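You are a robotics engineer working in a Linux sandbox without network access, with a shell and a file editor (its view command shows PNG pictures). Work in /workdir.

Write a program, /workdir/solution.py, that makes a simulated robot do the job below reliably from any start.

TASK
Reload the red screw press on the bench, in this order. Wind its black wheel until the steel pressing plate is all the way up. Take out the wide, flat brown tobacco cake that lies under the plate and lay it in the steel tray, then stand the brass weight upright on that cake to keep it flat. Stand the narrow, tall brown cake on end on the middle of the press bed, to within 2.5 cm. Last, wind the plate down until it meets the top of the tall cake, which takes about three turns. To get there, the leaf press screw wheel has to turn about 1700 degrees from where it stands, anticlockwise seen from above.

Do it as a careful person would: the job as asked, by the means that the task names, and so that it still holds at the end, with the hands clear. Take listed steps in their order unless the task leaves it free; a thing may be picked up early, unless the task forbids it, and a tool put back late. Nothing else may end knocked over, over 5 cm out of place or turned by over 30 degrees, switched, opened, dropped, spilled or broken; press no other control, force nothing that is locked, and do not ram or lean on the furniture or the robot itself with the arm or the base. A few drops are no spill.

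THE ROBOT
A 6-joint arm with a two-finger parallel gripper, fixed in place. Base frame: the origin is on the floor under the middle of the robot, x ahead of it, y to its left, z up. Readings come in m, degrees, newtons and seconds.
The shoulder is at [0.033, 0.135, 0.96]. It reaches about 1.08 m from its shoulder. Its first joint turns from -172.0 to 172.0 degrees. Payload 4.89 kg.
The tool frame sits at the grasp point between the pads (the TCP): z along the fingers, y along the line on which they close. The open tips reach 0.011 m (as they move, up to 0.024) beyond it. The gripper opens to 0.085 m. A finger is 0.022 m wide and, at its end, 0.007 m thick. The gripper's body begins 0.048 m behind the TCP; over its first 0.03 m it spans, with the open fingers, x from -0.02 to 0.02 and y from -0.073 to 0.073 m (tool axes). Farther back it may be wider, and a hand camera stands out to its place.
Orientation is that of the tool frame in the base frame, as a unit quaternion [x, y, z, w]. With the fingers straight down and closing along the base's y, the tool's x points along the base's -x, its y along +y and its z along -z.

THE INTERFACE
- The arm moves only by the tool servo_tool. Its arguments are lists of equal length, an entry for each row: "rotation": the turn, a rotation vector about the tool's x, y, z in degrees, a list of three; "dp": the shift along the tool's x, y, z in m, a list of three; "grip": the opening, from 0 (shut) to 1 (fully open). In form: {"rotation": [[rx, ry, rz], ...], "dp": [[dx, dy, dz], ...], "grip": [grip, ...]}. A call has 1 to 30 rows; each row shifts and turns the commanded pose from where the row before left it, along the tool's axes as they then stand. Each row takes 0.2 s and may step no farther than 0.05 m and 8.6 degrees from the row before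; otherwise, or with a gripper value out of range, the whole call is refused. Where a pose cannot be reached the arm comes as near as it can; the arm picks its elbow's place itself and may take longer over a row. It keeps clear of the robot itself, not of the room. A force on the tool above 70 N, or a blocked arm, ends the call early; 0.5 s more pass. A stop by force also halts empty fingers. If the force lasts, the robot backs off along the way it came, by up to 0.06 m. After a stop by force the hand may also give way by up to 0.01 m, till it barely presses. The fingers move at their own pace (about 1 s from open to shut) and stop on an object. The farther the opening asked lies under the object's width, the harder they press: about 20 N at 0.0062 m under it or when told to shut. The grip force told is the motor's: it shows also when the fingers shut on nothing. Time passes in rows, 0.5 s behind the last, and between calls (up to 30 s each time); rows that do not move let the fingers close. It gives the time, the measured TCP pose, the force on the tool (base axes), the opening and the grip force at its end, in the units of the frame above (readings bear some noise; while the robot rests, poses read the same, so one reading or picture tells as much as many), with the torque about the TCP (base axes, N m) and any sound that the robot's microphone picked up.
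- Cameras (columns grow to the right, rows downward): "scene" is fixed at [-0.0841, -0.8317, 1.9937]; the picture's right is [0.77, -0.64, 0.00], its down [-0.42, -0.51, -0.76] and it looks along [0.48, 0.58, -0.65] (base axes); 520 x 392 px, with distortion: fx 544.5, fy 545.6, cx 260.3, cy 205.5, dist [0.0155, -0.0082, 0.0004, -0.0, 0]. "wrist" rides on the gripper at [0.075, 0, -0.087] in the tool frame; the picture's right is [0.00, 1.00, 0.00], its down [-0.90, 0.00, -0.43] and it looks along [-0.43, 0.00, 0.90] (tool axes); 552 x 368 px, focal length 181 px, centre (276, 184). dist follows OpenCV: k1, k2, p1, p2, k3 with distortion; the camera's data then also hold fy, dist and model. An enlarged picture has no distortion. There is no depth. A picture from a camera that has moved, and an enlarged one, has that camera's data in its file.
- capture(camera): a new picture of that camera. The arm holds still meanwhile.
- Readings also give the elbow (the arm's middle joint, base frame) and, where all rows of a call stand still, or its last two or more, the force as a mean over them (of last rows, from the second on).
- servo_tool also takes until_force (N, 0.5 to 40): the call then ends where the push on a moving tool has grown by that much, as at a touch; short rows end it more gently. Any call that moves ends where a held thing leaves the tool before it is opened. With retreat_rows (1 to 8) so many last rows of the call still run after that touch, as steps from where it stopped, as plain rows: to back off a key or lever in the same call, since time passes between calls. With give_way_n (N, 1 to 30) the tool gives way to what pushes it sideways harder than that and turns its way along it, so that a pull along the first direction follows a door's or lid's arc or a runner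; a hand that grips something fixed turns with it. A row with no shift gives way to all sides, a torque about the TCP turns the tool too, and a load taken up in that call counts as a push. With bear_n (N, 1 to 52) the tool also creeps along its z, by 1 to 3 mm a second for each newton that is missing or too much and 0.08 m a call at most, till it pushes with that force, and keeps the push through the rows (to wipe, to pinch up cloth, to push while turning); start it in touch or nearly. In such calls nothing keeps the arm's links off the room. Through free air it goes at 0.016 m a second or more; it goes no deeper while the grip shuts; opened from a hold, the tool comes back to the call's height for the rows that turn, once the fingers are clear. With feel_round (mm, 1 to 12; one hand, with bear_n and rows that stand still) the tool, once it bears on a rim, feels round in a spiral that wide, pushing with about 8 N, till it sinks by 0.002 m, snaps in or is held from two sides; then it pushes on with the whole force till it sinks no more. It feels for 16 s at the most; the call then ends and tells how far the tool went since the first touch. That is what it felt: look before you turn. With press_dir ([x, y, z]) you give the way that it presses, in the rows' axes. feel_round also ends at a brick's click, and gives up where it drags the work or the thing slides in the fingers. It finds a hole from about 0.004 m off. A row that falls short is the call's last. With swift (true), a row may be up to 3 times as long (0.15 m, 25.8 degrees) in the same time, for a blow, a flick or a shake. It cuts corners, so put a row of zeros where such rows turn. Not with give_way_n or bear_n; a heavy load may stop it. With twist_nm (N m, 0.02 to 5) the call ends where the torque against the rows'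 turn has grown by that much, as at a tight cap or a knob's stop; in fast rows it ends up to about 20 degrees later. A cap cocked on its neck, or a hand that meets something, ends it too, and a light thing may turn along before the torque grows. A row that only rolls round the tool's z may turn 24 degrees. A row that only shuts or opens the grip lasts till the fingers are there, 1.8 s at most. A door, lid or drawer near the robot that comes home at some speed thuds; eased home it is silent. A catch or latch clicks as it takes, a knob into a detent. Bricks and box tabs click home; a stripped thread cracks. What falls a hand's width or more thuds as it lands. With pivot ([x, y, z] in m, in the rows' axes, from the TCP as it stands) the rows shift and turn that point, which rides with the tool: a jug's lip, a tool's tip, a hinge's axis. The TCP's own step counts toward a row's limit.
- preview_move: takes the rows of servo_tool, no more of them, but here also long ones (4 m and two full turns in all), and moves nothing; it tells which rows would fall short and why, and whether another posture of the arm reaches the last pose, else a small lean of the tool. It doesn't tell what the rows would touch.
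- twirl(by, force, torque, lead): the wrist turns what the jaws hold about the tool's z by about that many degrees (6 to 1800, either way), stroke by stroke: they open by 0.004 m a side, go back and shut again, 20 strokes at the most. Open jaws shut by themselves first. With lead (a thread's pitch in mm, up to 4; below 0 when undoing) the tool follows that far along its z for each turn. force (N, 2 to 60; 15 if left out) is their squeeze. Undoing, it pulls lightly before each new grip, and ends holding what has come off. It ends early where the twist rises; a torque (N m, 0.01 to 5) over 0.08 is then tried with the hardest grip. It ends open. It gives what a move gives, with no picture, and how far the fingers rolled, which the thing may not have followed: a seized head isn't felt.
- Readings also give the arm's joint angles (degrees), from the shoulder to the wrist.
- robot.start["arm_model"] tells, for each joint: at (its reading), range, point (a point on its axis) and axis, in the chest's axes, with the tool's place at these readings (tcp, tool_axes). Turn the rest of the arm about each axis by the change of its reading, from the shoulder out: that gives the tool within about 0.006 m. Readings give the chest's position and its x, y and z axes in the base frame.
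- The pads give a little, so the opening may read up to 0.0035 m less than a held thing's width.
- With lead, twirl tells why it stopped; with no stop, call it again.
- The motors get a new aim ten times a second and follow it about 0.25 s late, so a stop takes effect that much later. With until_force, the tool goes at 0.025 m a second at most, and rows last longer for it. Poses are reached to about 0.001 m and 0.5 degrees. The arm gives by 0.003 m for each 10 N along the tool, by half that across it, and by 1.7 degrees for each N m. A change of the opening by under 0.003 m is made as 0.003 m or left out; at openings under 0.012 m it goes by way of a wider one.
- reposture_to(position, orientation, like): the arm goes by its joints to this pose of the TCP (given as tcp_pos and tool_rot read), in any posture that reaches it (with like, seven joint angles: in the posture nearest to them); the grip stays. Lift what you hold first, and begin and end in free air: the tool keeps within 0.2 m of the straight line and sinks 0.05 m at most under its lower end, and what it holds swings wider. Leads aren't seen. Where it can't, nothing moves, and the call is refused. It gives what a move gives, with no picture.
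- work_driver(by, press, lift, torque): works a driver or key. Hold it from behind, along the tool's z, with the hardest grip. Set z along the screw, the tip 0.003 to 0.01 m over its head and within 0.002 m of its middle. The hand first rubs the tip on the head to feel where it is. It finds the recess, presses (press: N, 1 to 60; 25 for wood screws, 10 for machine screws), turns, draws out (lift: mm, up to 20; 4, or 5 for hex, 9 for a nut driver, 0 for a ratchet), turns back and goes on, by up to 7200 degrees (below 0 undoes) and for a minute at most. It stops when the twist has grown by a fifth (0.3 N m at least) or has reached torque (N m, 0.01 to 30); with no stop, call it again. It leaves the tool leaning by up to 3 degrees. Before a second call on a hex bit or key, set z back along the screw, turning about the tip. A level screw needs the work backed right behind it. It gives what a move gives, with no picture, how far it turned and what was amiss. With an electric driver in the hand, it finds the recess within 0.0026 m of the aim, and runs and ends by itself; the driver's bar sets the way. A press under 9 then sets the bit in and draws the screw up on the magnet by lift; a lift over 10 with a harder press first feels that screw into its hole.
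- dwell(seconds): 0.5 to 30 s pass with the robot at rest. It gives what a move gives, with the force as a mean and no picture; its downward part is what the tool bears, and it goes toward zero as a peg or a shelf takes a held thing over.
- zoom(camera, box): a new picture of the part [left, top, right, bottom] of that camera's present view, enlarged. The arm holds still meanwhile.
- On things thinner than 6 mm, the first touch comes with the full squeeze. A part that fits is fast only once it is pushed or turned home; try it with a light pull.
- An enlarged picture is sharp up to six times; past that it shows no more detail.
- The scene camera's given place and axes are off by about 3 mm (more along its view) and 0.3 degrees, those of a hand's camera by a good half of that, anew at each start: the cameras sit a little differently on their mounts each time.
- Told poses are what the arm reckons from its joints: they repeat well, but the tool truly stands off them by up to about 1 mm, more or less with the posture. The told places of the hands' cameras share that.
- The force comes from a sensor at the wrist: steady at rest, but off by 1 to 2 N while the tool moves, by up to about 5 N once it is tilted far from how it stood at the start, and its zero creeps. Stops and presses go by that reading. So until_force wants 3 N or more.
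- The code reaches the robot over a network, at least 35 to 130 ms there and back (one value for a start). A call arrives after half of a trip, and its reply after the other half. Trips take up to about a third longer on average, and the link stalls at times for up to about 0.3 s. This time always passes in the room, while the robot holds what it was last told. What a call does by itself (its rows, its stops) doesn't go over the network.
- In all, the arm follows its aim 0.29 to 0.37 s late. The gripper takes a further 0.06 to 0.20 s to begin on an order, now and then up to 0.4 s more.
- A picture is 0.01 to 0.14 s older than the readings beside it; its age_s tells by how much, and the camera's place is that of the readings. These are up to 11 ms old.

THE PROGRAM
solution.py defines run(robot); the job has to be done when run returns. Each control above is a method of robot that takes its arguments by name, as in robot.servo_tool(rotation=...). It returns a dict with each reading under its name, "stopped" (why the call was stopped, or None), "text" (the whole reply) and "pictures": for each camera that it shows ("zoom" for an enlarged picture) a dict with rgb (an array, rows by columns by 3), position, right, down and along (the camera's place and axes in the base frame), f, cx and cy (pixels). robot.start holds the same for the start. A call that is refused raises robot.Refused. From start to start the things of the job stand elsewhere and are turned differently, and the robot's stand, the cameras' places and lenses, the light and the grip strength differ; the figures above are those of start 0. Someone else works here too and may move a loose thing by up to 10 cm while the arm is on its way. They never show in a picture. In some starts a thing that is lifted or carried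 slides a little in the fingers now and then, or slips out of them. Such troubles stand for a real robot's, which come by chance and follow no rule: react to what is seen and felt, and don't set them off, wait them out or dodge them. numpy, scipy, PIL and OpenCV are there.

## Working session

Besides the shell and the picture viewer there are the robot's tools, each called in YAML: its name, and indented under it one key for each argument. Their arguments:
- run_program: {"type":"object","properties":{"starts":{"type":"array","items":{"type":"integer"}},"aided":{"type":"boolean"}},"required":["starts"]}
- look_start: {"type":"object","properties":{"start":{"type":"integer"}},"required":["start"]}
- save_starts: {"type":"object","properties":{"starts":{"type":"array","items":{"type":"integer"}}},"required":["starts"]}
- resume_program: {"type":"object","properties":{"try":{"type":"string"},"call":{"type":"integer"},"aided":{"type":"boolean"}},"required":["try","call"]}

Start 0 reads:
time_s: 0.0
tcp_pos: [0.337, 0.1928, 1.3399]
tool_rot: [0.0, 1.0, 0.0, 0.0]
contact_force: [0.0, 0.0, 0.0]
ft_torque: [0.0, 0.0, 0.0]
finger_gap: 0.0851
grip_force: 0.0
joint angles: [11.4, -16.2, 0.0, 73.2, 56.9, 90.0, 11.5]
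elbow: [-0.0583, -0.017, 1.368]
chest position: [0.0, 0.0, 0.9601]
chest axes: [[1.0, 0.0, 0.0], [0.0, 1.0, 0.0], [0.0, 0.0, 1.0]]
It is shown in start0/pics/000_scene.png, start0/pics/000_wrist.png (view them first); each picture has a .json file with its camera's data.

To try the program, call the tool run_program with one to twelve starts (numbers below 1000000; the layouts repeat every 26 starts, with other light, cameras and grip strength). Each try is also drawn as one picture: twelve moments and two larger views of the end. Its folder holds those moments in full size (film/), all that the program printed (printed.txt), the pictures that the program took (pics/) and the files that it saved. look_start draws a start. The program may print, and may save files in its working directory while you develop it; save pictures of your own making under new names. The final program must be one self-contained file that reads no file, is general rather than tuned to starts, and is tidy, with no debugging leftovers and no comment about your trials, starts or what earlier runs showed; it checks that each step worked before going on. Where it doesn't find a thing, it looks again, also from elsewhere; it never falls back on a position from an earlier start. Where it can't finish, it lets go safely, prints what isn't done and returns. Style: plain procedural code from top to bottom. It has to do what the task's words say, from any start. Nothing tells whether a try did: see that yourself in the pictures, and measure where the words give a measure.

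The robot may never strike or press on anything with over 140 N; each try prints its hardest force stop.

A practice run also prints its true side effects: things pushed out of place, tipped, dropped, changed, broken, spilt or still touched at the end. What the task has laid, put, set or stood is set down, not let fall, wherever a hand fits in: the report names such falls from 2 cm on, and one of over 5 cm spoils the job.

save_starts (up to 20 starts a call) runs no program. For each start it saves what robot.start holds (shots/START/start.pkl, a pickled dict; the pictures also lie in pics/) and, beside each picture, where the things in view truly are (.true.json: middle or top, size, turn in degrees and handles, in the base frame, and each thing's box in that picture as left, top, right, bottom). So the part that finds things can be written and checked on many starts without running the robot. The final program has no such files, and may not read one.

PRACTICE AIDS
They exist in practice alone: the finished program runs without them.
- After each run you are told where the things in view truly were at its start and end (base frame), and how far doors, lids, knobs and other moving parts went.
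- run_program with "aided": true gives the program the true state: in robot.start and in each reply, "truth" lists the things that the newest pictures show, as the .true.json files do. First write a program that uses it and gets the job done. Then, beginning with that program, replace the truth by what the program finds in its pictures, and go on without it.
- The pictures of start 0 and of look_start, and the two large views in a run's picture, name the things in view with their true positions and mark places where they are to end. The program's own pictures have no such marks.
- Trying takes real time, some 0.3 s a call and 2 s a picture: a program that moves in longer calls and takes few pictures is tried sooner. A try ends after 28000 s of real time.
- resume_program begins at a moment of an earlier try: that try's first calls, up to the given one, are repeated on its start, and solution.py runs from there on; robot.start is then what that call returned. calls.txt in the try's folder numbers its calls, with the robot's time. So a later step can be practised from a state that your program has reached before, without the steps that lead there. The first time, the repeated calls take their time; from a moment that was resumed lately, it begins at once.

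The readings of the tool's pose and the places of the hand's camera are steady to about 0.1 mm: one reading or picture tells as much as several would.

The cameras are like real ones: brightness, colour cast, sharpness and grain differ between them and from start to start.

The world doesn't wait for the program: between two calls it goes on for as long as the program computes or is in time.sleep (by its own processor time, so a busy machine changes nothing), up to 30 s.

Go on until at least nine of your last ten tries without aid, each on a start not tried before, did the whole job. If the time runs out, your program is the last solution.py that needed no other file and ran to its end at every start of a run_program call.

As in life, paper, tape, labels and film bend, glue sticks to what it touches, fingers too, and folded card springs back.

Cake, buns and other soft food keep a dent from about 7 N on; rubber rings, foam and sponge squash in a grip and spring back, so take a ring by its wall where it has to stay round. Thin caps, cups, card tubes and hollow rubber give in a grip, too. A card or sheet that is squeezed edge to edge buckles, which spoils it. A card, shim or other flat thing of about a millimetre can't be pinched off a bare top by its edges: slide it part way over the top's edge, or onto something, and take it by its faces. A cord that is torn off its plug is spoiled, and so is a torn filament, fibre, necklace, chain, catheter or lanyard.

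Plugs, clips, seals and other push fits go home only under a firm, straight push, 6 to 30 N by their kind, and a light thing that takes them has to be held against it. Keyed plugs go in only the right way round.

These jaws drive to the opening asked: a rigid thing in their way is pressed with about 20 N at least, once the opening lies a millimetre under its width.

```bash
cd /workdir; ls -laR . | head -50; cat start0/pics/*.json; nproc; free -g; python3 -V
```

```text
.:
total 16
drwxr-xr-x  4 agent agent 4096 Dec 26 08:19 .
drwxr-xr-x 22 root  root  4096 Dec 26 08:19 ..
drwxr-xr-x  2 agent agent 4096 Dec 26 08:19 pics
drwxr-xr-x  3 agent agent 4096 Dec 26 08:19 start0

./pics:
total 8
drwxr-xr-x 2 agent agent 4096 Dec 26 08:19 .
drwxr-xr-x 4 agent agent 4096 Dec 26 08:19 ..

./start0:
total 12
drwxr-xr-x 3 agent agent 4096 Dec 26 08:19 .
drwxr-xr-x 4 agent agent 4096 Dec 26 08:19 ..
drwxr-xr-x 2 agent agent 4096 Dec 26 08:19 pics

./start0/pics:
total 620
drwxr-xr-x 2 agent agent   4096 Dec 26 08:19 .
drwxr-xr-x 3 agent agent   4096 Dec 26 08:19 ..
-rw-r--r-- 1 agent agent    274 Jan  1  1970 000_scene.json
-rw-r--r-- 1 agent agent 337281 Jan  1  1970 000_scene.png
-rw-r--r-- 1 agent agent    195 Jan  1  1970 000_wrist.json
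-rw-r--r-- 1 agent agent 275250 Jan  1  1970 000_wrist.png
{"position": [-0.0841, -0.8317, 1.9937], "right": [0.7724, -0.6351, 0.0], "down": [-0.4159, -0.5058, -0.7558], "along": [0.48, 0.5838, -0.6548], "f": 544.5, "cx": 260.3, "cy": 205.5, "fy": 545.6, "dist": [0.0155, -0.0082, 0.0004, -0.0, 0], "model": "radial", "age_s": 0.025}{"position": [0.2614, 0.1929, 1.4273], "right": [0.0018, 1.0, 0.0012], "down": [0.9021, -0.0022, 0.4317], "along": [0.4317, 0.0002, -0.9021], "f": 180.7, "cx": 276.0, "cy": 184.0, "age_s": 0.053}2
               total        used        free      shared  buff/cache   available
Mem:               3           0           3           0           0           3
Swap:              0           0           0
Python 3.13.15
```

View /workdir/start0/pics/000_scene.png

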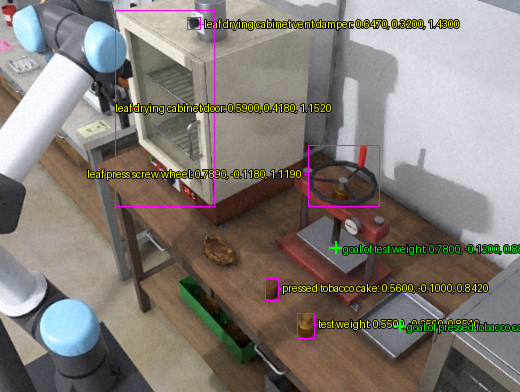

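View /workdir/start0/pics/000_wrist.png

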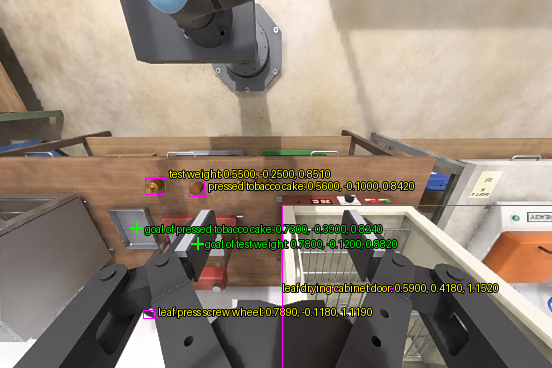

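save_starts:
  starts: [0,1,2,3,4,5,6,7,8,9,10,11,12,13,14,15,16,17,18,19]

```text
shots/0: start.pkl, pics/000_scene.true.json, pics/000_wrist.true.json
shots/1: start.pkl, pics/000_scene.true.json, pics/000_wrist.true.json
shots/2: start.pkl, pics/000_scene.true.json, pics/000_wrist.true.json
shots/3: start.pkl, pics/000_scene.true.json, pics/000_wrist.true.json
shots/4: start.pkl, pics/000_scene.true.json, pics/000_wrist.true.json
shots/5: start.pkl, pics/000_scene.true.json, pics/000_wrist.true.json
shots/6: start.pkl, pics/000_scene.true.json, pics/000_wrist.true.json
shots/7: start.pkl, pics/000_scene.true.json, pics/000_wrist.true.json
shots/8: start.pkl, pics/000_scene.true.json, pics/000_wrist.true.json
shots/9: start.pkl, pics/000_scene.true.json, pics/000_wrist.true.json
shots/10: start.pkl, pics/000_scene.true.json, pics/000_wrist.true.json
shots/11: start.pkl, pics/000_scene.true.json, pics/000_wrist.true.json
shots/12: start.pkl, pics/000_scene.true.json, pics/000_wrist.true.json
shots/13: start.pkl, pics/000_scene.true.json, pics/000_wrist.true.json
shots/14: start.pkl, pics/000_scene.true.json, pics/000_wrist.true.json
shots/15: start.pkl, pics/000_scene.true.json, pics/000_wrist.true.json
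shots/16: start.pkl, pics/000_scene.true.json, pics/000_wrist.true.json
shots/17: start.pkl, pics/000_scene.true.json, pics/000_wrist.true.json
shots/18: start.pkl, pics/000_scene.true.json, pics/000_wrist.true.json
shots/19: start.pkl, pics/000_scene.true.json, pics/000_wrist.true.json
```

save_starts:
  starts: [20,21,22,23,24,25]

```text
shots/20: start.pkl, pics/000_scene.true.json, pics/000_wrist.true.json
shots/21: start.pkl, pics/000_scene.true.json, pics/000_wrist.true.json
shots/22: start.pkl, pics/000_scene.true.json, pics/000_wrist.true.json
shots/23: start.pkl, pics/000_scene.true.json, pics/000_wrist.true.json
shots/24: start.pkl, pics/000_scene.true.json, pics/000_wrist.true.json
shots/25: start.pkl, pics/000_scene.true.json, pics/000_wrist.true.json
```

```bash
cd /workdir; ls -R shots/0; cat shots/0/pics/*.true.json; python3 -c "
import pickle
d=pickle.load(open('shots/0/start.pkl','rb'))
for k,v in d.items():
    if k=='pictures':
        for c,p in v.items():
            print(c,{a:(b if a!='rgb' else b.shape) for a,b in p.items()})
    else: print(k,repr(v))
"; pip list 2>/dev/null
```

```text
shots/0:
pics
start.pkl

shots/0/pics:
000_scene.json
000_scene.png
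000_scene.true.json
000_wrist.json
000_wrist.png
000_wrist.true.json
{"time_s": 0.0, "things": [{"name": "leaf press screw wheel", "centre": [0.789, -0.118, 1.119], "handles": [[0.864, -0.105, 1.154]], "moves": "turns", "axis": [0.0, 0.0, -1.0], "pivot": [0.78, -0.12, 1.096], "now": 1700.0, "shut_open": [0.0, 2240.0], "box": [308, 145, 379, 206]}, {"name": "parts tray", "top": [0.75, -0.39, 0.824], "size": [0.194, 0.134], "yaw": 180.0}, {"name": "test weight", "centre": [0.55, -0.25, 0.851], "size": [0.042, 0.042, 0.061], "yaw": 90.0, "tilt": 0, "foot_top_z": [0.82, 0.881], "box": [297, 313, 314, 338]}, {"name": "pressed tobacco cake", "centre": [0.56, -0.1, 0.842], "size": [0.038, 0.038, 0.045], "yaw": 90.0, "tilt": 0, "foot_top_z": [0.82, 0.865], "box": [265, 278, 278, 300]}, {"name": "leaf drying cabinet vent damper", "centre": [0.647, 0.32, 1.43], "handles": [[0.641, 0.32, 1.43]], "moves": "turns", "axis": [1.0, 0.0, 0.0], "pivot": [0.659, 0.32, 1.43], "now": -0.0, "shut_open": [0.0, 90.0], "box": [187, 17, 200, 29]}, {"name": "leaf drying cabinet door", "centre": [0.59, 0.418, 1.152], "handles": [[0.547, 0.23, 1.152]], "moves": "turns", "axis": [0.0, 0.0, -1.0], "pivot": [0.582, 0.63, 0.82], "now": 0.0, "shut_open": [0.0, 110.0], "box": [115, 10, 214, 206]}]}{"time_s": 0.0, "things": [{"name": "leaf press screw wheel", "centre": [0.789, -0.118, 1.119], "handles": [[0.864, -0.105, 1.154]], "moves": "turns", "axis": [0.0, 0.0, -1.0], "pivot": [0.78, -0.12, 1.096], "now": 1700.0, "shut_open": [0.0, 2240.0], "box": [143, 310, 154, 318]}, {"name": "parts tray", "top": [0.75, -0.39, 0.824], "size": [0.194, 0.134], "yaw": 180.0}, {"name": "test weight", "centre": [0.55, -0.25, 0.851], "size": [0.042, 0.042, 0.061], "yaw": 90.0, "tilt": 0, "foot_top_z": [0.82, 0.881], "box":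 [145, 178, 165, 194]}, {"name": "pressed tobacco cake", "centre": [0.56, -0.1, 0.842], "size": [0.038, 0.038, 0.045], "yaw": 90.0, "tilt": 0, "foot_top_z": [0.82, 0.865], "box": [189, 181, 204, 196]}, {"name": "leaf drying cabinet vent damper", "centre": [0.647, 0.32, 1.43], "handles": [[0.641, 0.32, 1.43]], "moves": "turns", "axis": [1.0, 0.0, 0.0], "pivot": [0.659, 0.32, 1.43], "now": -0.0, "shut_open": [0.0, 90.0]}, {"name": "leaf drying cabinet door", "centre": [0.59, 0.418, 1.152], "handles": [[0.547, 0.23, 1.152]], "moves": "turns", "axis": [0.0, 0.0, -1.0], "pivot": [0.582, 0.63, 0.82], "now": 0.0, "shut_open": [0.0, 110.0], "box": [282, 205, 552, 368]}]}stopped None
text 'time_s: 0.0\ntcp_pos: [0.337, 0.1928, 1.3399]\ntool_rot: [0.0, 1.0, 0.0, 0.0]\ncontact_force: [0.0, 0.0, 0.0]\nft_torque: [0.0, 0.0, 0.0]\nfinger_gap: 0.0851\ngrip_force: 0.0\njoint angles: [11.4, -16.2, 0.0, 73.2, 56.9, 90.0, 11.5]\nelbow: [-0.0583, -0.017, 1.368]\nchest position: [0.0, 0.0, 0.9601]\nchest axes: [[1.0, 0.0, 0.0], [0.0, 1.0, 0.0], [0.0, 0.0, 1.0]]'
time_s 0.0
tcp_pos [0.337, 0.1928, 1.3399]
tool_rot [0.0, 1.0, 0.0, 0.0]
contact_force [0.0, 0.0, 0.0]
ft_torque [0.0, 0.0, 0.0]
finger_gap 0.0851
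grip_force 0.0
joint angles [11.4, -16.2, 0.0, 73.2, 56.9, 90.0, 11.5]
elbow [-0.0583, -0.017, 1.368]
chest position [0.0, 0.0, 0.9601]
chest axes [[1.0, 0.0, 0.0], [0.0, 1.0, 0.0], [0.0, 0.0, 1.0]]
scene {'position': array([-0.0841, -0.8317,  1.9937]), 'right': array([ 0.7724, -0.6351,  0.    ]), 'down': array([-0.4159, -0.5058, -0.7558]), 'along': array([ 0.48  ,  0.5838, -0.6548]), 'f': 544.5, 'cx': 260.3, 'cy': 205.5, 'fy': 545.6, 'dist': array([ 0.0155, -0.0082,  0.0004, -0.    ,  0.    ]), 'model': 'radial', 'age_s': 0.025, 'rgb': (392, 520, 3)}
wrist {'position': array([0.2614, 0.1929, 1.4273]), 'right': array([0.0018, 1.    , 0.0012]), 'down': array([ 0.9021, -0.0022,  0.4317]), 'along': array([ 4.317e-01,  2.000e-04, -9.021e-01]), 'f': 180.7, 'cx': 276.0, 'cy': 184.0, 'age_s': 0.053, 'rgb': (368, 552, 3)}
arm_model {'at': [11.45, -16.21, 0.0, 73.16, 56.91, 90.03, 11.49], 'range': [[-170.0, 170.0], [-95.0, 112.0], [0.0, 0.0], [2.0, 164.0], [-66.0, 273.0], [-170.0, 170.0], [-175.0, 175.0]], 'point': [[0.06, 0.0, 0.0], [0.0326, 0.1353, 0.0], [0.0326, 0.1353, 0.0], [-0.0577, -0.0167, 0.4081], [0.2644, 0.0485, 0.6219], [0.2392, 0.173, 0.6219], [0.3371, 0.1928, 0.5218]], 'axis': [[0.0, 0.0, 1.0], [-0.1985, 0.9801, 0.0], [0.0, 0.0, 0.0], [-0.1985, 0.9801, 0.0], [0.1985, -0.9801, 0.0], [-0.9801, -0.1985, 0.0007], [-0.0006, -0.0006, -1.0]], 'slides': [False, False, False, False, False, False, False], 'tcp': [0.337, 0.1927, 0.3798], 'tool_axes': [[-1.0, 0.0007, 0.0006], [0.0007, 1.0, -0.0006], [-0.0006, -0.0006, -1.0]]}
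```

```bash
cd /workdir; python3 -c "
import pickle,json,numpy as np
np.set_printoptions(precision=3,suppress=True,linewidth=200)
for s in range(26):
    d=pickle.load(open(f'shots/{s}/start.pkl','rb'))
    print('==',s,d['tcp_pos'],d['tool_rot'],d['joint angles'],d['chest position'],d['chest axes'][0],'cam',d['pictures']['scene']['position'],d['pictures']['scene']['along'],d['pictures']['scene']['f'],d['pictures']['scene']['rgb'].shape,d['pictures']['wrist']['f'],d['pictures']['wrist']['rgb'].shape)
    seen={}
    for c in ['scene','wrist']:
        for t in json.load(open(f'shots/{s}/pics/000_{c}.true.json'))['things']:
            seen.setdefault(t['name'],t)
    for n,t in seen.items():
        if 'damper' in n: continue
        print('   ',n,{k:v for k,v in t.items() if k not in('name','box','moves','axis','tilt')})
"
python3 -c "
from PIL import Image
for k in range(0,26,9):
    W=Image.new('RGB',(520*3,392*3))
    for i,s in enumerate(range(k,min(k+9,26))):
        W.paste(Image.open(f'/workdir/shots/{s}/pics/000_scene.png'),((i%3)*520,(i//3)*392))
    W.save(f'/workdir/pics/sc{k}.png')
"
```

```text
== 0 [0.337, 0.1928, 1.3399] [0.0, 1.0, 0.0, 0.0] [11.4, -16.2, 0.0, 73.2, 56.9, 90.0, 11.5] [0.0, 0.0, 0.9601] [1.0, 0.0, 0.0] cam [-0.084 -0.832  1.994] [ 0.48   0.584 -0.655] 544.5 (392, 520, 3) 180.7 (368, 552, 3)
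    leaf press screw wheel {'centre': [0.789, -0.118, 1.119], 'handles': [[0.864, -0.105, 1.154]], 'pivot': [0.78, -0.12, 1.096], 'now': 1700.0, 'shut_open': [0.0, 2240.0]}
    parts tray {'top': [0.75, -0.39, 0.824], 'size': [0.194, 0.134], 'yaw': 180.0}
    test weight {'centre': [0.55, -0.25, 0.851], 'size': [0.042, 0.042, 0.061], 'yaw': 90.0, 'foot_top_z': [0.82, 0.881]}
    pressed tobacco cake {'centre': [0.56, -0.1, 0.842], 'size': [0.038, 0.038, 0.045], 'yaw': 90.0, 'foot_top_z': [0.82, 0.865]}
    leaf drying cabinet door {'centre': [0.59, 0.418, 1.152], 'handles': [[0.547, 0.23, 1.152]], 'pivot': [0.582, 0.63, 0.82], 'now': 0.0, 'shut_open': [0.0, 110.0]}
== 1 [0.2104, 0.3259, 1.3124] [-0.001, 1.0, 0.001, 0.0] [43.2, -15.4, 0.0, 77.3, 61.9, 89.9, 43.2] [0.0, 0.0, 0.96] [1.0, 0.0004, 0.0] cam [ 0.289 -0.515  1.765] [ 0.338  0.693 -0.636] 463.7 (392, 520, 3) 180.7 (368, 552, 3)
    leaf press screw wheel {'centre': [0.839, 0.232, 1.119], 'handles': [[0.914, 0.245, 1.154]], 'pivot': [0.83, 0.23, 1.096], 'now': 1700.0, 'shut_open': [0.0, 2240.0]}
    parts tray {'top': [0.8, -0.04, 0.824], 'size': [0.194, 0.134], 'yaw': -180.0}
    test weight {'centre': [0.6, 0.1, 0.851], 'size': [0.042, 0.042, 0.061], 'yaw': 90.0, 'foot_top_z': [0.82, 0.881]}
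    pressed tobacco cake {'centre': [0.61, 0.25, 0.842], 'size': [0.038, 0.038, 0.045], 'yaw': 90.0, 'foot_top_z': [0.82, 0.865]}
== 2 [0.3227, -0.2156, 1.3439] [0.0, 1.0, 0.0, 0.0] [-62.6, -15.6, 0.0, 72.0, 56.4, 90.0, -62.6] [0.0002, -0.0, 0.96] [1.0, -0.0002, 0.0] cam [0.554 0.469 1.565] [-0.093 -0.866 -0.491] 457.7 (392, 520, 3) 180.7 (368, 552, 3)
    leaf press screw wheel {'centre': [0.686, -0.359, 1.119], 'handles': [[0.748, -0.402, 1.154]], 'pivot': [0.679, -0.354, 1.096], 'now': 1700.0, 'shut_open': [0.0, 2240.0]}
    parts tray {'top': [0.467, -0.523, 0.824], 'size': [0.194, 0.134], 'yaw': 135.0}
    test weight {'centre': [0.424, -0.283, 0.851], 'size': [0.042, 0.042, 0.061], 'yaw': 45.0, 'foot_top_z': [0.82, 0.881]}
    pressed tobacco cake {'centre': [0.537, -0.184, 0.842], 'size': [0.038, 0.038, 0.045], 'yaw': 45.0, 'foot_top_z': [0.82, 0.865]}
== 3 [0.386, -0.0395, 1.2961] [0.0, 1.0, 0.0, 0.0] [-31.0, -20.4, 0.0, 83.1, 62.7, 90.0, -31.0] [0.0002, 0.0002, 0.9599] [1.0, 0.0, 0.0] cam [-0.381  0.999  1.291] [ 0.744 -0.65  -0.153] 544.5 (392, 520, 3) 180.7 (368, 552, 3)
    leaf press screw wheel {'centre': [0.739, 0.332, 1.119], 'handles': [[0.814, 0.345, 1.154]], 'pivot': [0.73, 0.33, 1.096], 'now': 1700.0, 'shut_open': [0.0, 2240.0]}
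    pressed tobacco cake {'centre': [0.73, 0.33, 0.862], 'size': [0.06, 0.06, 0.024], 'yaw': 90.0, 'foot_top_z': [0.85, 0.874]}
    parts tray {'top': [0.7, 0.06, 0.824], 'size': [0.194, 0.134], 'yaw': 180.0}
    test weight {'centre': [0.5, 0.2, 0.851], 'size': [0.042, 0.042, 0.061], 'yaw': 90.0, 'foot_top_z': [0.82, 0.881]}
    leaf press bed {'top': [0.73, 0.33, 0.85], 'size': [0.2, 0.15], 'yaw': -90.0}
    leaf conditioner door {'centre': [0.539, -0.271, 0.993], 'handles': [[0.497, -0.408, 0.992]], 'pivot': [0.532, -0.11, 0.82], 'now': 0.0, 'shut_open': [0.0, 110.0]}
== 4 [0.4748, 0.0052, 1.264] [0.001, 1.0, 0.0, 0.001] [-18.2, -10.6, 0.0, 81.5, 70.9, 90.0, -18.1] [-0.0001, -0.0, 0.9602] [1.0, 0.0004, 0.0] cam [0.143 0.586 2.104] [ 0.39  -0.491 -0.779] 544.5 (392, 520, 3) 180.7 (368, 552, 3)
    leaf press screw wheel {'centre': [0.789, 0.082, 1.119], 'handles': [[0.864, 0.095, 1.154]], 'pivot': [0.78, 0.08, 1.096], 'now': 1700.0, 'shut_open': [0.0, 2240.0]}
    parts tray {'top': [0.75, -0.19, 0.824], 'size': [0.194, 0.134], 'yaw': -180.0}
    test weight {'centre': [0.55, -0.05, 0.851], 'size': [0.042, 0.042, 0.061], 'yaw': 90.0, 'foot_top_z': [0.82, 0.881]}
    pressed tobacco cake {'centre': [0.56, 0.1, 0.842], 'size': [0.038, 0.038, 0.045], 'yaw': 90.0, 'foot_top_z': [0.82, 0.865]}
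== 5 [0.2559, 0.3989, 1.2641] [0.0, 1.0, 0.0, 0.001] [46.3, -6.5, 0.0, 78.1, 71.7, 90.0, 46.3] [0.0, 0.0001, 0.9601] [1.0, 0.0, 0.0] cam [-0.407  0.276  1.663] [ 0.781  0.249 -0.573] 463.8 (392, 520, 3) 180.7 (368, 552, 3)
    leaf press screw wheel {'centre': [0.324, 0.722, 1.119], 'handles': [[0.367, 0.784, 1.154]], 'pivot': [0.318, 0.714, 1.096], 'now': 1700.0, 'shut_open': [0.0, 2240.0]}
    parts tray {'top': [0.488, 0.502, 0.824], 'size': [0.194, 0.134], 'yaw': -135.0}
    test weight {'centre': [0.247, 0.46, 0.851], 'size': [0.042, 0.042, 0.061], 'yaw': 135.0, 'foot_top_z': [0.82, 0.881]}
    pressed tobacco cake {'centre': [0.148, 0.573, 0.842], 'size': [0.038, 0.038, 0.045], 'yaw': 135.0, 'foot_top_z': [0.82, 0.865]}
    leaf press bed {'top': [0.318, 0.714, 0.85], 'size': [0.2, 0.15], 'yaw': -45.0}
== 6 [0.4443, 0.1334, 1.2647] [-0.001, 1.0, 0.0, 0.001] [-0.1, -11.7, 0.0, 82.2, 70.7, 90.0, -0.2] [-0.0001, -0.0001, 0.9601] [1.0, 0.0004, 0.0] cam [ 0.103 -0.598  2.123] [ 0.422  0.5   -0.756] 544.5 (392, 520, 3) 180.7 (368, 552, 3)
    leaf press screw wheel {'centre': [0.789, 0.082, 1.119], 'handles': [[0.864, 0.095, 1.154]], 'pivot': [0.78, 0.08, 1.096], 'now': 1700.0, 'shut_open': [0.0, 2240.0]}
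    parts tray {'top': [0.75, -0.19, 0.824], 'size': [0.194, 0.134], 'yaw': -180.0}
    test weight {'centre': [0.55, -0.05, 0.851], 'size': [0.042, 0.042, 0.061], 'yaw': 90.0, 'foot_top_z': [0.82, 0.881]}
    pressed tobacco cake {'centre': [0.56, 0.1, 0.842], 'size': [0.038, 0.038, 0.045], 'yaw': 90.0, 'foot_top_z': [0.82, 0.865]}
== 7 [0.4451, 0.1169, 1.264] [-0.001, 1.0, 0.0, 0.0] [-2.6, -12.2, 0.0, 82.8, 70.5, 90.0, -2.7] [0.0, 0.0001, 0.9602] [1.0, 0.0004, 0.0] cam [0.405 0.633 1.686] [ 0.247 -0.73  -0.637] 477.0 (392, 520, 3) 180.7 (368, 552, 3)
    leaf press screw wheel {'centre': [0.789, 0.082, 1.119], 'handles': [[0.864, 0.095, 1.154]], 'pivot': [0.78, 0.08, 1.096], 'now': 1700.0, 'shut_open': [0.0, 2240.0]}
    parts tray {'top': [0.75, -0.19, 0.824], 'size': [0.194, 0.134], 'yaw': -180.0}
    test weight {'centre': [0.55, -0.05, 0.851], 'size': [0.042, 0.042, 0.061], 'yaw': 90.0, 'foot_top_z': [0.82, 0.881]}
    pressed tobacco cake {'centre': [0.56, 0.1, 0.842], 'size': [0.038, 0.038, 0.045], 'yaw': 90.0, 'foot_top_z': [0.82, 0.865]}
== 8 [0.4949, 0.0178, 1.2299] [0.001, 1.0, -0.001, 0.0] [-15.5, -9.0, 0.0, 85.4, 76.4, 90.1, -15.5] [0.0, 0.0, 0.9599] [1.0, 0.0, 0.0] cam [ 0.905 -0.094  1.813] [-0.662 -0.328 -0.674] 458.1 (392, 520, 3) 180.7 (368, 552, 3)
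    leaf press screw wheel {'centre': [0.282, -0.789, 1.119], 'handles': [[0.295, -0.864, 1.154]], 'pivot': [0.28, -0.78, 1.096], 'now': 1700.0, 'shut_open': [0.0, 2240.0]}
    parts tray {'top': [0.01, -0.75, 0.824], 'size': [0.194, 0.134], 'yaw': 90.0}
    test weight {'centre': [0.15, -0.55, 0.851], 'size': [0.042, 0.042, 0.061], 'yaw': 0.0, 'foot_top_z': [0.82, 0.881]}
    pressed tobacco cake {'centre': [0.3, -0.56, 0.842], 'size': [0.038, 0.038, 0.045], 'yaw': 0.0, 'foot_top_z': [0.82, 0.865]}
== 9 [0.3738, 0.1049, 1.3547] [0.0, 1.0, 0.001, 0.0] [-5.5, -15.9, 0.0, 70.4, 54.5, 89.9, -5.5] [0.0, -0.0, 0.96] [1.0, -0.0002, 0.0] cam [0.649 0.356 1.778] [-0.18  -0.672 -0.718] 499.6 (392, 520, 3) 180.7 (368, 552, 3)
    leaf press screw wheel {'centre': [0.686, -0.288, 1.119], 'handles': [[0.748, -0.332, 1.154]], 'pivot': [0.679, -0.283, 1.096], 'now': 1700.0, 'shut_open': [0.0, 2240.0]}
    parts tray {'top': [0.467, -0.453, 0.824], 'size': [0.194, 0.134], 'yaw': 135.0}
    test weight {'centre': [0.424, -0.212, 0.851], 'size': [0.042, 0.042, 0.061], 'yaw': 45.0, 'foot_top_z': [0.82, 0.881]}
    pressed tobacco cake {'centre': [0.537, -0.113, 0.842], 'size': [0.038, 0.038, 0.045], 'yaw': 45.0, 'foot_top_z': [0.82, 0.865]}
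== 10 [0.282, -0.2662, 1.352] [0.0, 1.0, 0.001, -0.001] [-72.9, -14.0, 0.0, 69.5, 55.4, 90.0, -72.9] [0.0, 0.0001, 0.9599] [1.0, -0.0002, 0.0] cam [0.723 0.304 1.722] [-0.255 -0.699 -0.668] 487.3 (392, 520, 3) 180.7 (368, 552, 3)
    leaf press screw wheel {'centre': [0.686, -0.359, 1.119], 'handles': [[0.748, -0.402, 1.154]], 'pivot': [0.679, -0.354, 1.096], 'now': 1700.0, 'shut_open': [0.0, 2240.0]}
    parts tray {'top': [0.467, -0.523, 0.824], 'size': [0.194, 0.134], 'yaw': 135.0}
    test weight {'centre': [0.424, -0.283, 0.851], 'size': [0.042, 0.042, 0.061], 'yaw': 45.0, 'foot_top_z': [0.82, 0.881]}
    pressed tobacco cake {'centre': [0.537, -0.184, 0.842], 'size': [0.038, 0.038, 0.045], 'yaw': 45.0, 'foot_top_z': [0.82, 0.865]}
== 11 [0.3798, -0.0809, 1.336] [0.0, 1.0, 0.0, 0.001] [-38.2, -17.6, 0.0, 74.7, 57.2, 90.0, -38.2] [-0.0, 0.0, 0.9601] [1.0, -0.0002, 0.0] cam [0.824 0.485 1.914] [-0.324 -0.693 -0.645] 544.5 (392, 520, 3) 180.7 (368, 552, 3)
    leaf press screw wheel {'centre': [0.616, -0.43, 1.119], 'handles': [[0.678, -0.473, 1.154]], 'pivot': [0.608, -0.424, 1.096], 'now': 1700.0, 'shut_open': [0.0, 2240.0]}
    parts tray {'top': [0.396, -0.594, 0.824], 'size': [0.194, 0.134], 'yaw': 135.0}
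    test weight {'centre': [0.353, -0.354, 0.851], 'size': [0.042, 0.042, 0.061], 'yaw': 45.0, 'foot_top_z': [0.82, 0.881]}
    pressed tobacco cake {'centre': [0.467, -0.255, 0.842], 'size': [0.038, 0.038, 0.045], 'yaw': 45.0, 'foot_top_z': [0.82, 0.865]}
== 12 [0.4808, 0.042, 1.264] [0.0, 1.0, -0.001, 0.001] [-12.8, -9.5, 0.0, 80.7, 71.3, 90.0, -12.8] [0.0001, 0.0001, 0.9598] [1.0, 0.0, 0.0] cam [0.131 0.683 1.754] [ 0.492 -0.534 -0.688] 475.6 (392, 520, 3) 180.7 (368, 552, 3)
    leaf press screw wheel {'centre': [0.739, 0.332, 1.119], 'handles': [[0.814, 0.345, 1.154]], 'pivot': [0.73, 0.33, 1.096], 'now': 1700.0, 'shut_open': [0.0, 2240.0]}
    parts tray {'top': [0.7, 0.06, 0.824], 'size': [0.194, 0.134], 'yaw': 180.0}
    test weight {'centre': [0.5, 0.2, 0.851], 'size': [0.042, 0.042, 0.061], 'yaw': 90.0, 'foot_top_z': [0.82, 0.881]}
    pressed tobacco cake {'centre': [0.51, 0.35, 0.842], 'size': [0.038, 0.038, 0.045], 'yaw': 90.0, 'foot_top_z': [0.82, 0.865]}
    leaf conditioner door {'centre': [0.539, -0.271, 0.993], 'handles': [[0.497, -0.408, 0.992]], 'pivot': [0.532, -0.11, 0.82], 'now': 0.0, 'shut_open': [0.0, 110.0]}
== 13 [0.3776, 0.0901, 1.2899] [0.0, 1.0, 0.0, 0.0] [-8.1, -20.6, 0.0, 84.3, 63.7, 90.0, -8.1] [0.0001, -0.0, 0.96] [1.0, 0.0, 0.0] cam [-0.066 -0.428  1.862] [ 0.593  0.242 -0.768] 450.2 (392, 520, 3) 180.7 (368, 552, 3)
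    leaf press screw wheel {'centre': [0.686, -0.359, 1.119], 'handles': [[0.748, -0.402, 1.154]], 'pivot': [0.679, -0.354, 1.096], 'now': 1700.0, 'shut_open': [0.0, 2240.0]}
    parts tray {'top': [0.467, -0.523, 0.824], 'size': [0.194, 0.134], 'yaw': 135.0}
    test weight {'centre': [0.424, -0.283, 0.851], 'size': [0.042, 0.042, 0.061], 'yaw': 45.0, 'foot_top_z': [0.82, 0.881]}
    pressed tobacco cake {'centre': [0.537, -0.184, 0.842], 'size': [0.038, 0.038, 0.045], 'yaw': 45.0, 'foot_top_z': [0.82, 0.865]}
== 14 [0.3729, 0.2343, 1.3275] [-0.001, 1.0, 0.0, 0.0] [16.7, -10.2, 0.0, 71.0, 60.8, 90.0, 16.6] [0.0, -0.0001, 0.9599] [1.0, 0.0004, 0.0] cam [ 0.31  -0.705  1.832] [ 0.325  0.599 -0.732] 470.7 (392, 520, 3) 180.7 (368, 552, 3)
    leaf press screw wheel {'centre': [0.789, -0.118, 1.119], 'handles': [[0.864, -0.105, 1.154]], 'pivot': [0.78, -0.12, 1.096], 'now': 1700.0, 'shut_open': [0.0, 2240.0]}
    parts tray {'top': [0.75, -0.39, 0.824], 'size': [0.194, 0.134], 'yaw': -180.0}
    test weight {'centre': [0.55, -0.25, 0.851], 'size': [0.042, 0.042, 0.061], 'yaw': 90.0, 'foot_top_z': [0.82, 0.881]}
    pressed tobacco cake {'centre': [0.56, -0.1, 0.842], 'size': [0.038, 0.038, 0.045], 'yaw': 90.0, 'foot_top_z': [0.82, 0.865]}
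    leaf drying cabinet door {'centre': [0.589, 0.418, 1.152], 'handles': [[0.547, 0.23, 1.152]], 'pivot': [0.582, 0.63, 0.82], 'now': 0.0, 'shut_open': [0.0, 110.0]}
== 15 [0.4748, 0.088, 1.2643] [0.0, 1.0, 0.0, 0.001] [-6.4, -9.3, 0.0, 80.4, 71.2, 90.0, -6.5] [0.0001, 0.0002, 0.9601] [1.0, 0.0, 0.0] cam [-0.711  0.159  2.33 ] [ 0.67   0.141 -0.729] 544.5 (392, 520, 3) 180.7 (368, 552, 3)
    leaf press screw wheel {'centre': [0.394, 0.651, 1.119], 'handles': [[0.438, 0.713, 1.154]], 'pivot': [0.389, 0.643, 1.096], 'now': 1700.0, 'shut_open': [0.0, 2240.0]}
    parts tray {'top': [0.559, 0.431, 0.824], 'size': [0.194, 0.134], 'yaw': -135.0}
    test weight {'centre': [0.318, 0.389, 0.851], 'size': [0.042, 0.042, 0.061], 'yaw': 135.0, 'foot_top_z': [0.82, 0.881]}
    pressed tobacco cake {'centre': [0.219, 0.502, 0.842], 'size': [0.038, 0.038, 0.045], 'yaw': 135.0, 'foot_top_z': [0.82, 0.865]}
    leaf press bed {'top': [0.389, 0.643, 0.85], 'size': [0.2, 0.15], 'yaw': -45.0}
    leaf conditioner door {'centre': [0.679, 0.083, 0.993], 'handles': [[0.746, -0.043, 0.992]], 'pivot': [0.56, 0.192, 0.82], 'now': 0.0, 'shut_open': [0.0, 110.0]}
== 16 [0.4617, 0.1627, 1.2637] [0.001, 1.0, 0.0, 0.0] [4.1, -8.0, 0.0, 79.4, 71.4, 90.0, 4.1] [-0.0004, -0.0, 0.9601] [1.0, -0.0002, 0.0] cam [0.183 0.993 1.359] [ 0.207 -0.959 -0.196] 544.5 (392, 520, 3) 180.7 (368, 552, 3)
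    leaf press screw wheel {'centre': [0.686, -0.288, 1.119], 'handles': [[0.748, -0.332, 1.154]], 'pivot': [0.679, -0.283, 1.096], 'now': 1700.0, 'shut_open': [0.0, 2240.0]}
    pressed tobacco cake {'centre': [0.679, -0.283, 0.862], 'size': [0.06, 0.06, 0.024], 'yaw': 45.0, 'foot_top_z': [0.85, 0.874]}
    parts tray {'top': [0.467, -0.453, 0.824], 'size': [0.194, 0.134], 'yaw': 135.0}
    test weight {'centre': [0.424, -0.212, 0.851], 'size': [0.042, 0.042, 0.061], 'yaw': 45.0, 'foot_top_z': [0.82, 0.881]}
    leaf press bed {'top': [0.679, -0.283, 0.85], 'size': [0.2, 0.15], 'yaw': -135.0}
== 17 [0.1825, 0.3424, 1.3357] [0.001, 1.0, 0.001, 0.0] [48.6, -13.2, 0.0, 71.9, 58.8, 90.0, 48.8] [0.0, 0.0001, 0.9598] [1.0, 0.0, 0.0] cam [-0.353  0.48   1.648] [ 0.822 -0.006 -0.57 ] 462.6 (392, 520, 3) 180.7 (368, 552, 3)
    leaf press screw wheel {'centre': [0.43, 0.686, 1.119], 'handles': [[0.473, 0.748, 1.154]], 'pivot': [0.424, 0.679, 1.096], 'now': 1700.0, 'shut_open': [0.0, 2240.0]}
    parts tray {'top': [0.594, 0.467, 0.824], 'size': [0.194, 0.134], 'yaw': -135.0}
    test weight {'centre': [0.354, 0.424, 0.851], 'size': [0.042, 0.042, 0.061], 'yaw': 135.0, 'foot_top_z': [0.82, 0.881]}
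    pressed tobacco cake {'centre': [0.255, 0.537, 0.842], 'size': [0.038, 0.038, 0.045], 'yaw': 135.0, 'foot_top_z': [0.82, 0.865]}
== 18 [0.4276, -0.2157, 1.2646] [-0.001, 1.0, -0.001, 0.0] [-48.7, -9.0, 0.0, 80.2, 71.2, 90.0, -48.8] [-0.0, -0.0001, 0.96] [1.0, 0.0, 0.0] cam [-0.574  1.14   1.374] [ 0.753 -0.637 -0.165] 544.5 (392, 520, 3) 180.7 (368, 552, 3)
    leaf press screw wheel {'centre': [0.839, 0.232, 1.119], 'handles': [[0.914, 0.245, 1.154]], 'pivot': [0.83, 0.23, 1.096], 'now': 1700.0, 'shut_open': [0.0, 2240.0]}
    pressed tobacco cake {'centre': [0.83, 0.23, 0.862], 'size': [0.06, 0.06, 0.024], 'yaw': 90.0, 'foot_top_z': [0.85, 0.874]}
    parts tray {'top': [0.8, -0.04, 0.824], 'size': [0.194, 0.134], 'yaw': 180.0}
    test weight {'centre': [0.6, 0.1, 0.851], 'size': [0.042, 0.042, 0.061], 'yaw': 90.0, 'foot_top_z': [0.82, 0.881]}
    leaf press bed {'top': [0.83, 0.23, 0.85], 'size': [0.2, 0.15], 'yaw': -90.0}
    leaf conditioner door {'centre': [0.639, -0.371, 0.993], 'handles': [[0.597, -0.508, 0.992]], 'pivot': [0.632, -0.21, 0.82], 'now': 0.0, 'shut_open': [0.0, 110.0]}
== 19 [0.3838, 0.2172, 1.3355] [0.0, 1.0, 0.0, 0.0] [13.8, -9.7, 0.0, 69.3, 59.6, 90.0, 13.8] [-0.0001, 0.0, 0.9598] [1.0, 0.0, 0.0] cam [-0.889  0.169  1.317] [ 0.95   0.261 -0.173] 544.5 (392, 520, 3) 180.7 (368, 552, 3)
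    leaf press screw wheel {'centre': [0.324, 0.722, 1.119], 'handles': [[0.367, 0.784, 1.154]], 'pivot': [0.318, 0.714, 1.096], 'now': 1700.0, 'shut_open': [0.0, 2240.0]}
    pressed tobacco cake {'centre': [0.318, 0.714, 0.862], 'size': [0.06, 0.06, 0.024], 'yaw': 135.0, 'foot_top_z': [0.85, 0.874]}
    parts tray {'top': [0.488, 0.502, 0.824], 'size': [0.194, 0.134], 'yaw': -135.0}
    test weight {'centre': [0.247, 0.46, 0.851], 'size': [0.042, 0.042, 0.061], 'yaw': 135.0, 'foot_top_z': [0.82, 0.881]}
    leaf press bed {'top': [0.318, 0.714, 0.85], 'size': [0.2, 0.15], 'yaw': -45.0}
    leaf conditioner door {'centre': [0.609, 0.154, 0.993], 'handles': [[0.675, 0.028, 0.992]], 'pivot': [0.489, 0.263, 0.82], 'now': 0.0, 'shut_open': [0.0, 110.0]}
== 20 [0.4726, 0.0329, 1.2639] [0.0, 1.0, -0.001, 0.0] [-14.3, -10.6, 0.0, 81.5, 70.9, 90.1, -14.3] [-0.0, 0.0001, 0.9601] [1.0, 0.0004, 0.0] cam [-0.531  0.794  1.361] [ 0.856 -0.476 -0.202] 544.5 (392, 520, 3) 180.7 (368, 552, 3)
    leaf press screw wheel {'centre': [0.739, 0.332, 1.119], 'handles': [[0.814, 0.345, 1.154]], 'pivot': [0.73, 0.33, 1.096], 'now': 1700.0, 'shut_open': [0.0, 2240.0]}
    pressed tobacco cake {'centre': [0.73, 0.33, 0.862], 'size': [0.06, 0.06, 0.024], 'yaw': 90.0, 'foot_top_z': [0.85, 0.874]}
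    parts tray {'top': [0.7, 0.06, 0.824], 'size': [0.194, 0.134], 'yaw': -180.0}
    test weight {'centre': [0.5, 0.2, 0.851], 'size': [0.042, 0.042, 0.061], 'yaw': 90.0, 'foot_top_z': [0.82, 0.881]}
    leaf press bed {'top': [0.73, 0.33, 0.85], 'size': [0.2, 0.15], 'yaw': -90.0}
    leaf conditioner door {'centre': [0.539, -0.271, 0.993], 'handles': [[0.497, -0.408, 0.992]], 'pivot': [0.532, -0.11, 0.82], 'now': 0.0, 'shut_open': [0.0, 110.0]}
== 21 [0.3307, -0.2042, 1.3055] [0.0, 1.0, 0.0, 0.0] [-60.4, -18.4, 0.0, 80.3, 61.9, 90.0, -60.3] [0.0, -0.0, 0.96] [1.0, 0.0, 0.0] cam [0.457 0.286 1.794] [ 0.029 -0.691 -0.723] 483.8 (392, 520, 3) 180.7 (368, 552, 3)
    leaf press screw wheel {'centre': [0.686, -0.359, 1.119], 'handles': [[0.748, -0.402, 1.154]], 'pivot': [0.679, -0.354, 1.096], 'now': 1700.0, 'shut_open': [0.0, 2240.0]}
    parts tray {'top': [0.467, -0.523, 0.824], 'size': [0.194, 0.134], 'yaw': 135.0}
    test weight {'centre': [0.424, -0.283, 0.851], 'size': [0.042, 0.042, 0.061], 'yaw': 45.0, 'foot_top_z': [0.82, 0.881]}
    pressed tobacco cake {'centre': [0.537, -0.184, 0.842], 'size': [0.038, 0.038, 0.045], 'yaw': 45.0, 'foot_top_z': [0.82, 0.865]}
== 22 [0.2002, -0.4299, 1.2639] [0.0, 1.0, 0.0, 0.0] [-89.2, -5.4, 0.0, 77.1, 71.7, 90.0, -89.2] [0.0001, 0.0, 0.9601] [1.0, 0.0, 0.0] cam [0.71  0.37  1.664] [-0.253 -0.731 -0.634] 452.6 (392, 520, 3) 180.7 (368, 552, 3)
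    leaf press screw wheel {'centre': [0.686, -0.288, 1.119], 'handles': [[0.748, -0.332, 1.154]], 'pivot': [0.679, -0.283, 1.096], 'now': 1700.0, 'shut_open': [0.0, 2240.0]}
    parts tray {'top': [0.467, -0.453, 0.824], 'size': [0.194, 0.134], 'yaw': 135.0}
    test weight {'centre': [0.424, -0.212, 0.851], 'size': [0.042, 0.042, 0.061], 'yaw': 45.0, 'foot_top_z': [0.82, 0.881]}
    pressed tobacco cake {'centre': [0.537, -0.113, 0.842], 'size': [0.038, 0.038, 0.045], 'yaw': 45.0, 'foot_top_z': [0.82, 0.865]}
    leaf conditioner door {'centre': [0.119, -0.573, 0.993], 'handles': [[-0.008, -0.64, 0.992]], 'pivot': [0.228, -0.454, 0.82], 'now': 0.0, 'shut_open': [0.0, 110.0]}
== 23 [0.3193, -0.2207, 1.3813] [0.0, 1.0, -0.001, 0.0] [-63.5, -12.3, 0.0, 63.1, 50.8, 90.0, -63.6] [0.0001, 0.0, 0.96] [1.0, 0.0, 0.0] cam [1.137 0.769 1.477] [-0.57  -0.793 -0.212] 544.5 (392, 520, 3) 180.7 (368, 552, 3)
    leaf press screw wheel {'centre': [0.282, -0.789, 1.119], 'handles': [[0.295, -0.864, 1.154]], 'pivot': [0.28, -0.78, 1.096], 'now': 1700.0, 'shut_open': [0.0, 2240.0]}
    pressed tobacco cake {'centre': [0.28, -0.78, 0.862], 'size': [0.06, 0.06, 0.024], 'yaw': 0.0, 'foot_top_z': [0.85, 0.874]}
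    parts tray {'top': [0.01, -0.75, 0.824], 'size': [0.194, 0.134], 'yaw': 90.0}
    test weight {'centre': [0.15, -0.55, 0.851], 'size': [0.042, 0.042, 0.061], 'yaw': 0.0, 'foot_top_z': [0.82, 0.881]}
    leaf press bed {'top': [0.28, -0.78, 0.85], 'size': [0.2, 0.15], 'yaw': 180.0}
== 24 [0.3879, 0.0067, 1.314] [0.001, 1.0, 0.0, 0.0] [-22.9, -19.3, 0.0, 79.5, 60.2, 90.0, -22.9] [-0.0001, 0.0001, 0.9601] [1.0, 0.0, 0.0] cam [0.742 0.319 1.698] [-0.277 -0.715 -0.642] 482.7 (392, 520, 3) 180.7 (368, 552, 3)
    leaf press screw wheel {'centre': [0.686, -0.359, 1.119], 'handles': [[0.748, -0.402, 1.154]], 'pivot': [0.679, -0.354, 1.096], 'now': 1700.0, 'shut_open': [0.0, 2240.0]}
    parts tray {'top': [0.467, -0.523, 0.824], 'size': [0.194, 0.134], 'yaw': 135.0}
    test weight {'centre': [0.424, -0.283, 0.851], 'size': [0.042, 0.042, 0.061], 'yaw': 45.0, 'foot_top_z': [0.82, 0.881]}
    pressed tobacco cake {'centre': [0.537, -0.184, 0.842], 'size': [0.038, 0.038, 0.045], 'yaw': 45.0, 'foot_top_z': [0.82, 0.865]}
== 25 [0.2223, 0.3178, 1.3104] [0.0, 1.0, 0.0, 0.0] [40.9, -15.7, 0.0, 77.8, 62.0, 90.0, 40.9] [-0.0001, -0.0002, 0.96] [1.0, 0.0, 0.0] cam [-0.362  0.537  1.752] [ 0.73  -0.025 -0.683] 476.1 (392, 520, 3) 180.7 (368, 552, 3)
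    leaf press screw wheel {'centre': [0.324, 0.722, 1.119], 'handles': [[0.367, 0.784, 1.154]], 'pivot': [0.318, 0.714, 1.096], 'now': 1700.0, 'shut_open': [0.0, 2240.0]}
    parts tray {'top': [0.488, 0.502, 0.824], 'size': [0.194, 0.134], 'yaw': -135.0}
    test weight {'centre': [0.247, 0.46, 0.851], 'size': [0.042, 0.042, 0.061], 'yaw': 135.0, 'foot_top_z': [0.82, 0.881]}
    pressed tobacco cake {'centre': [0.148, 0.573, 0.842], 'size': [0.038, 0.038, 0.045], 'yaw': 135.0, 'foot_top_z': [0.82, 0.865]}
    leaf press bed {'top': [0.318, 0.714, 0.85], 'size': [0.2, 0.15], 'yaw': -45.0}
```

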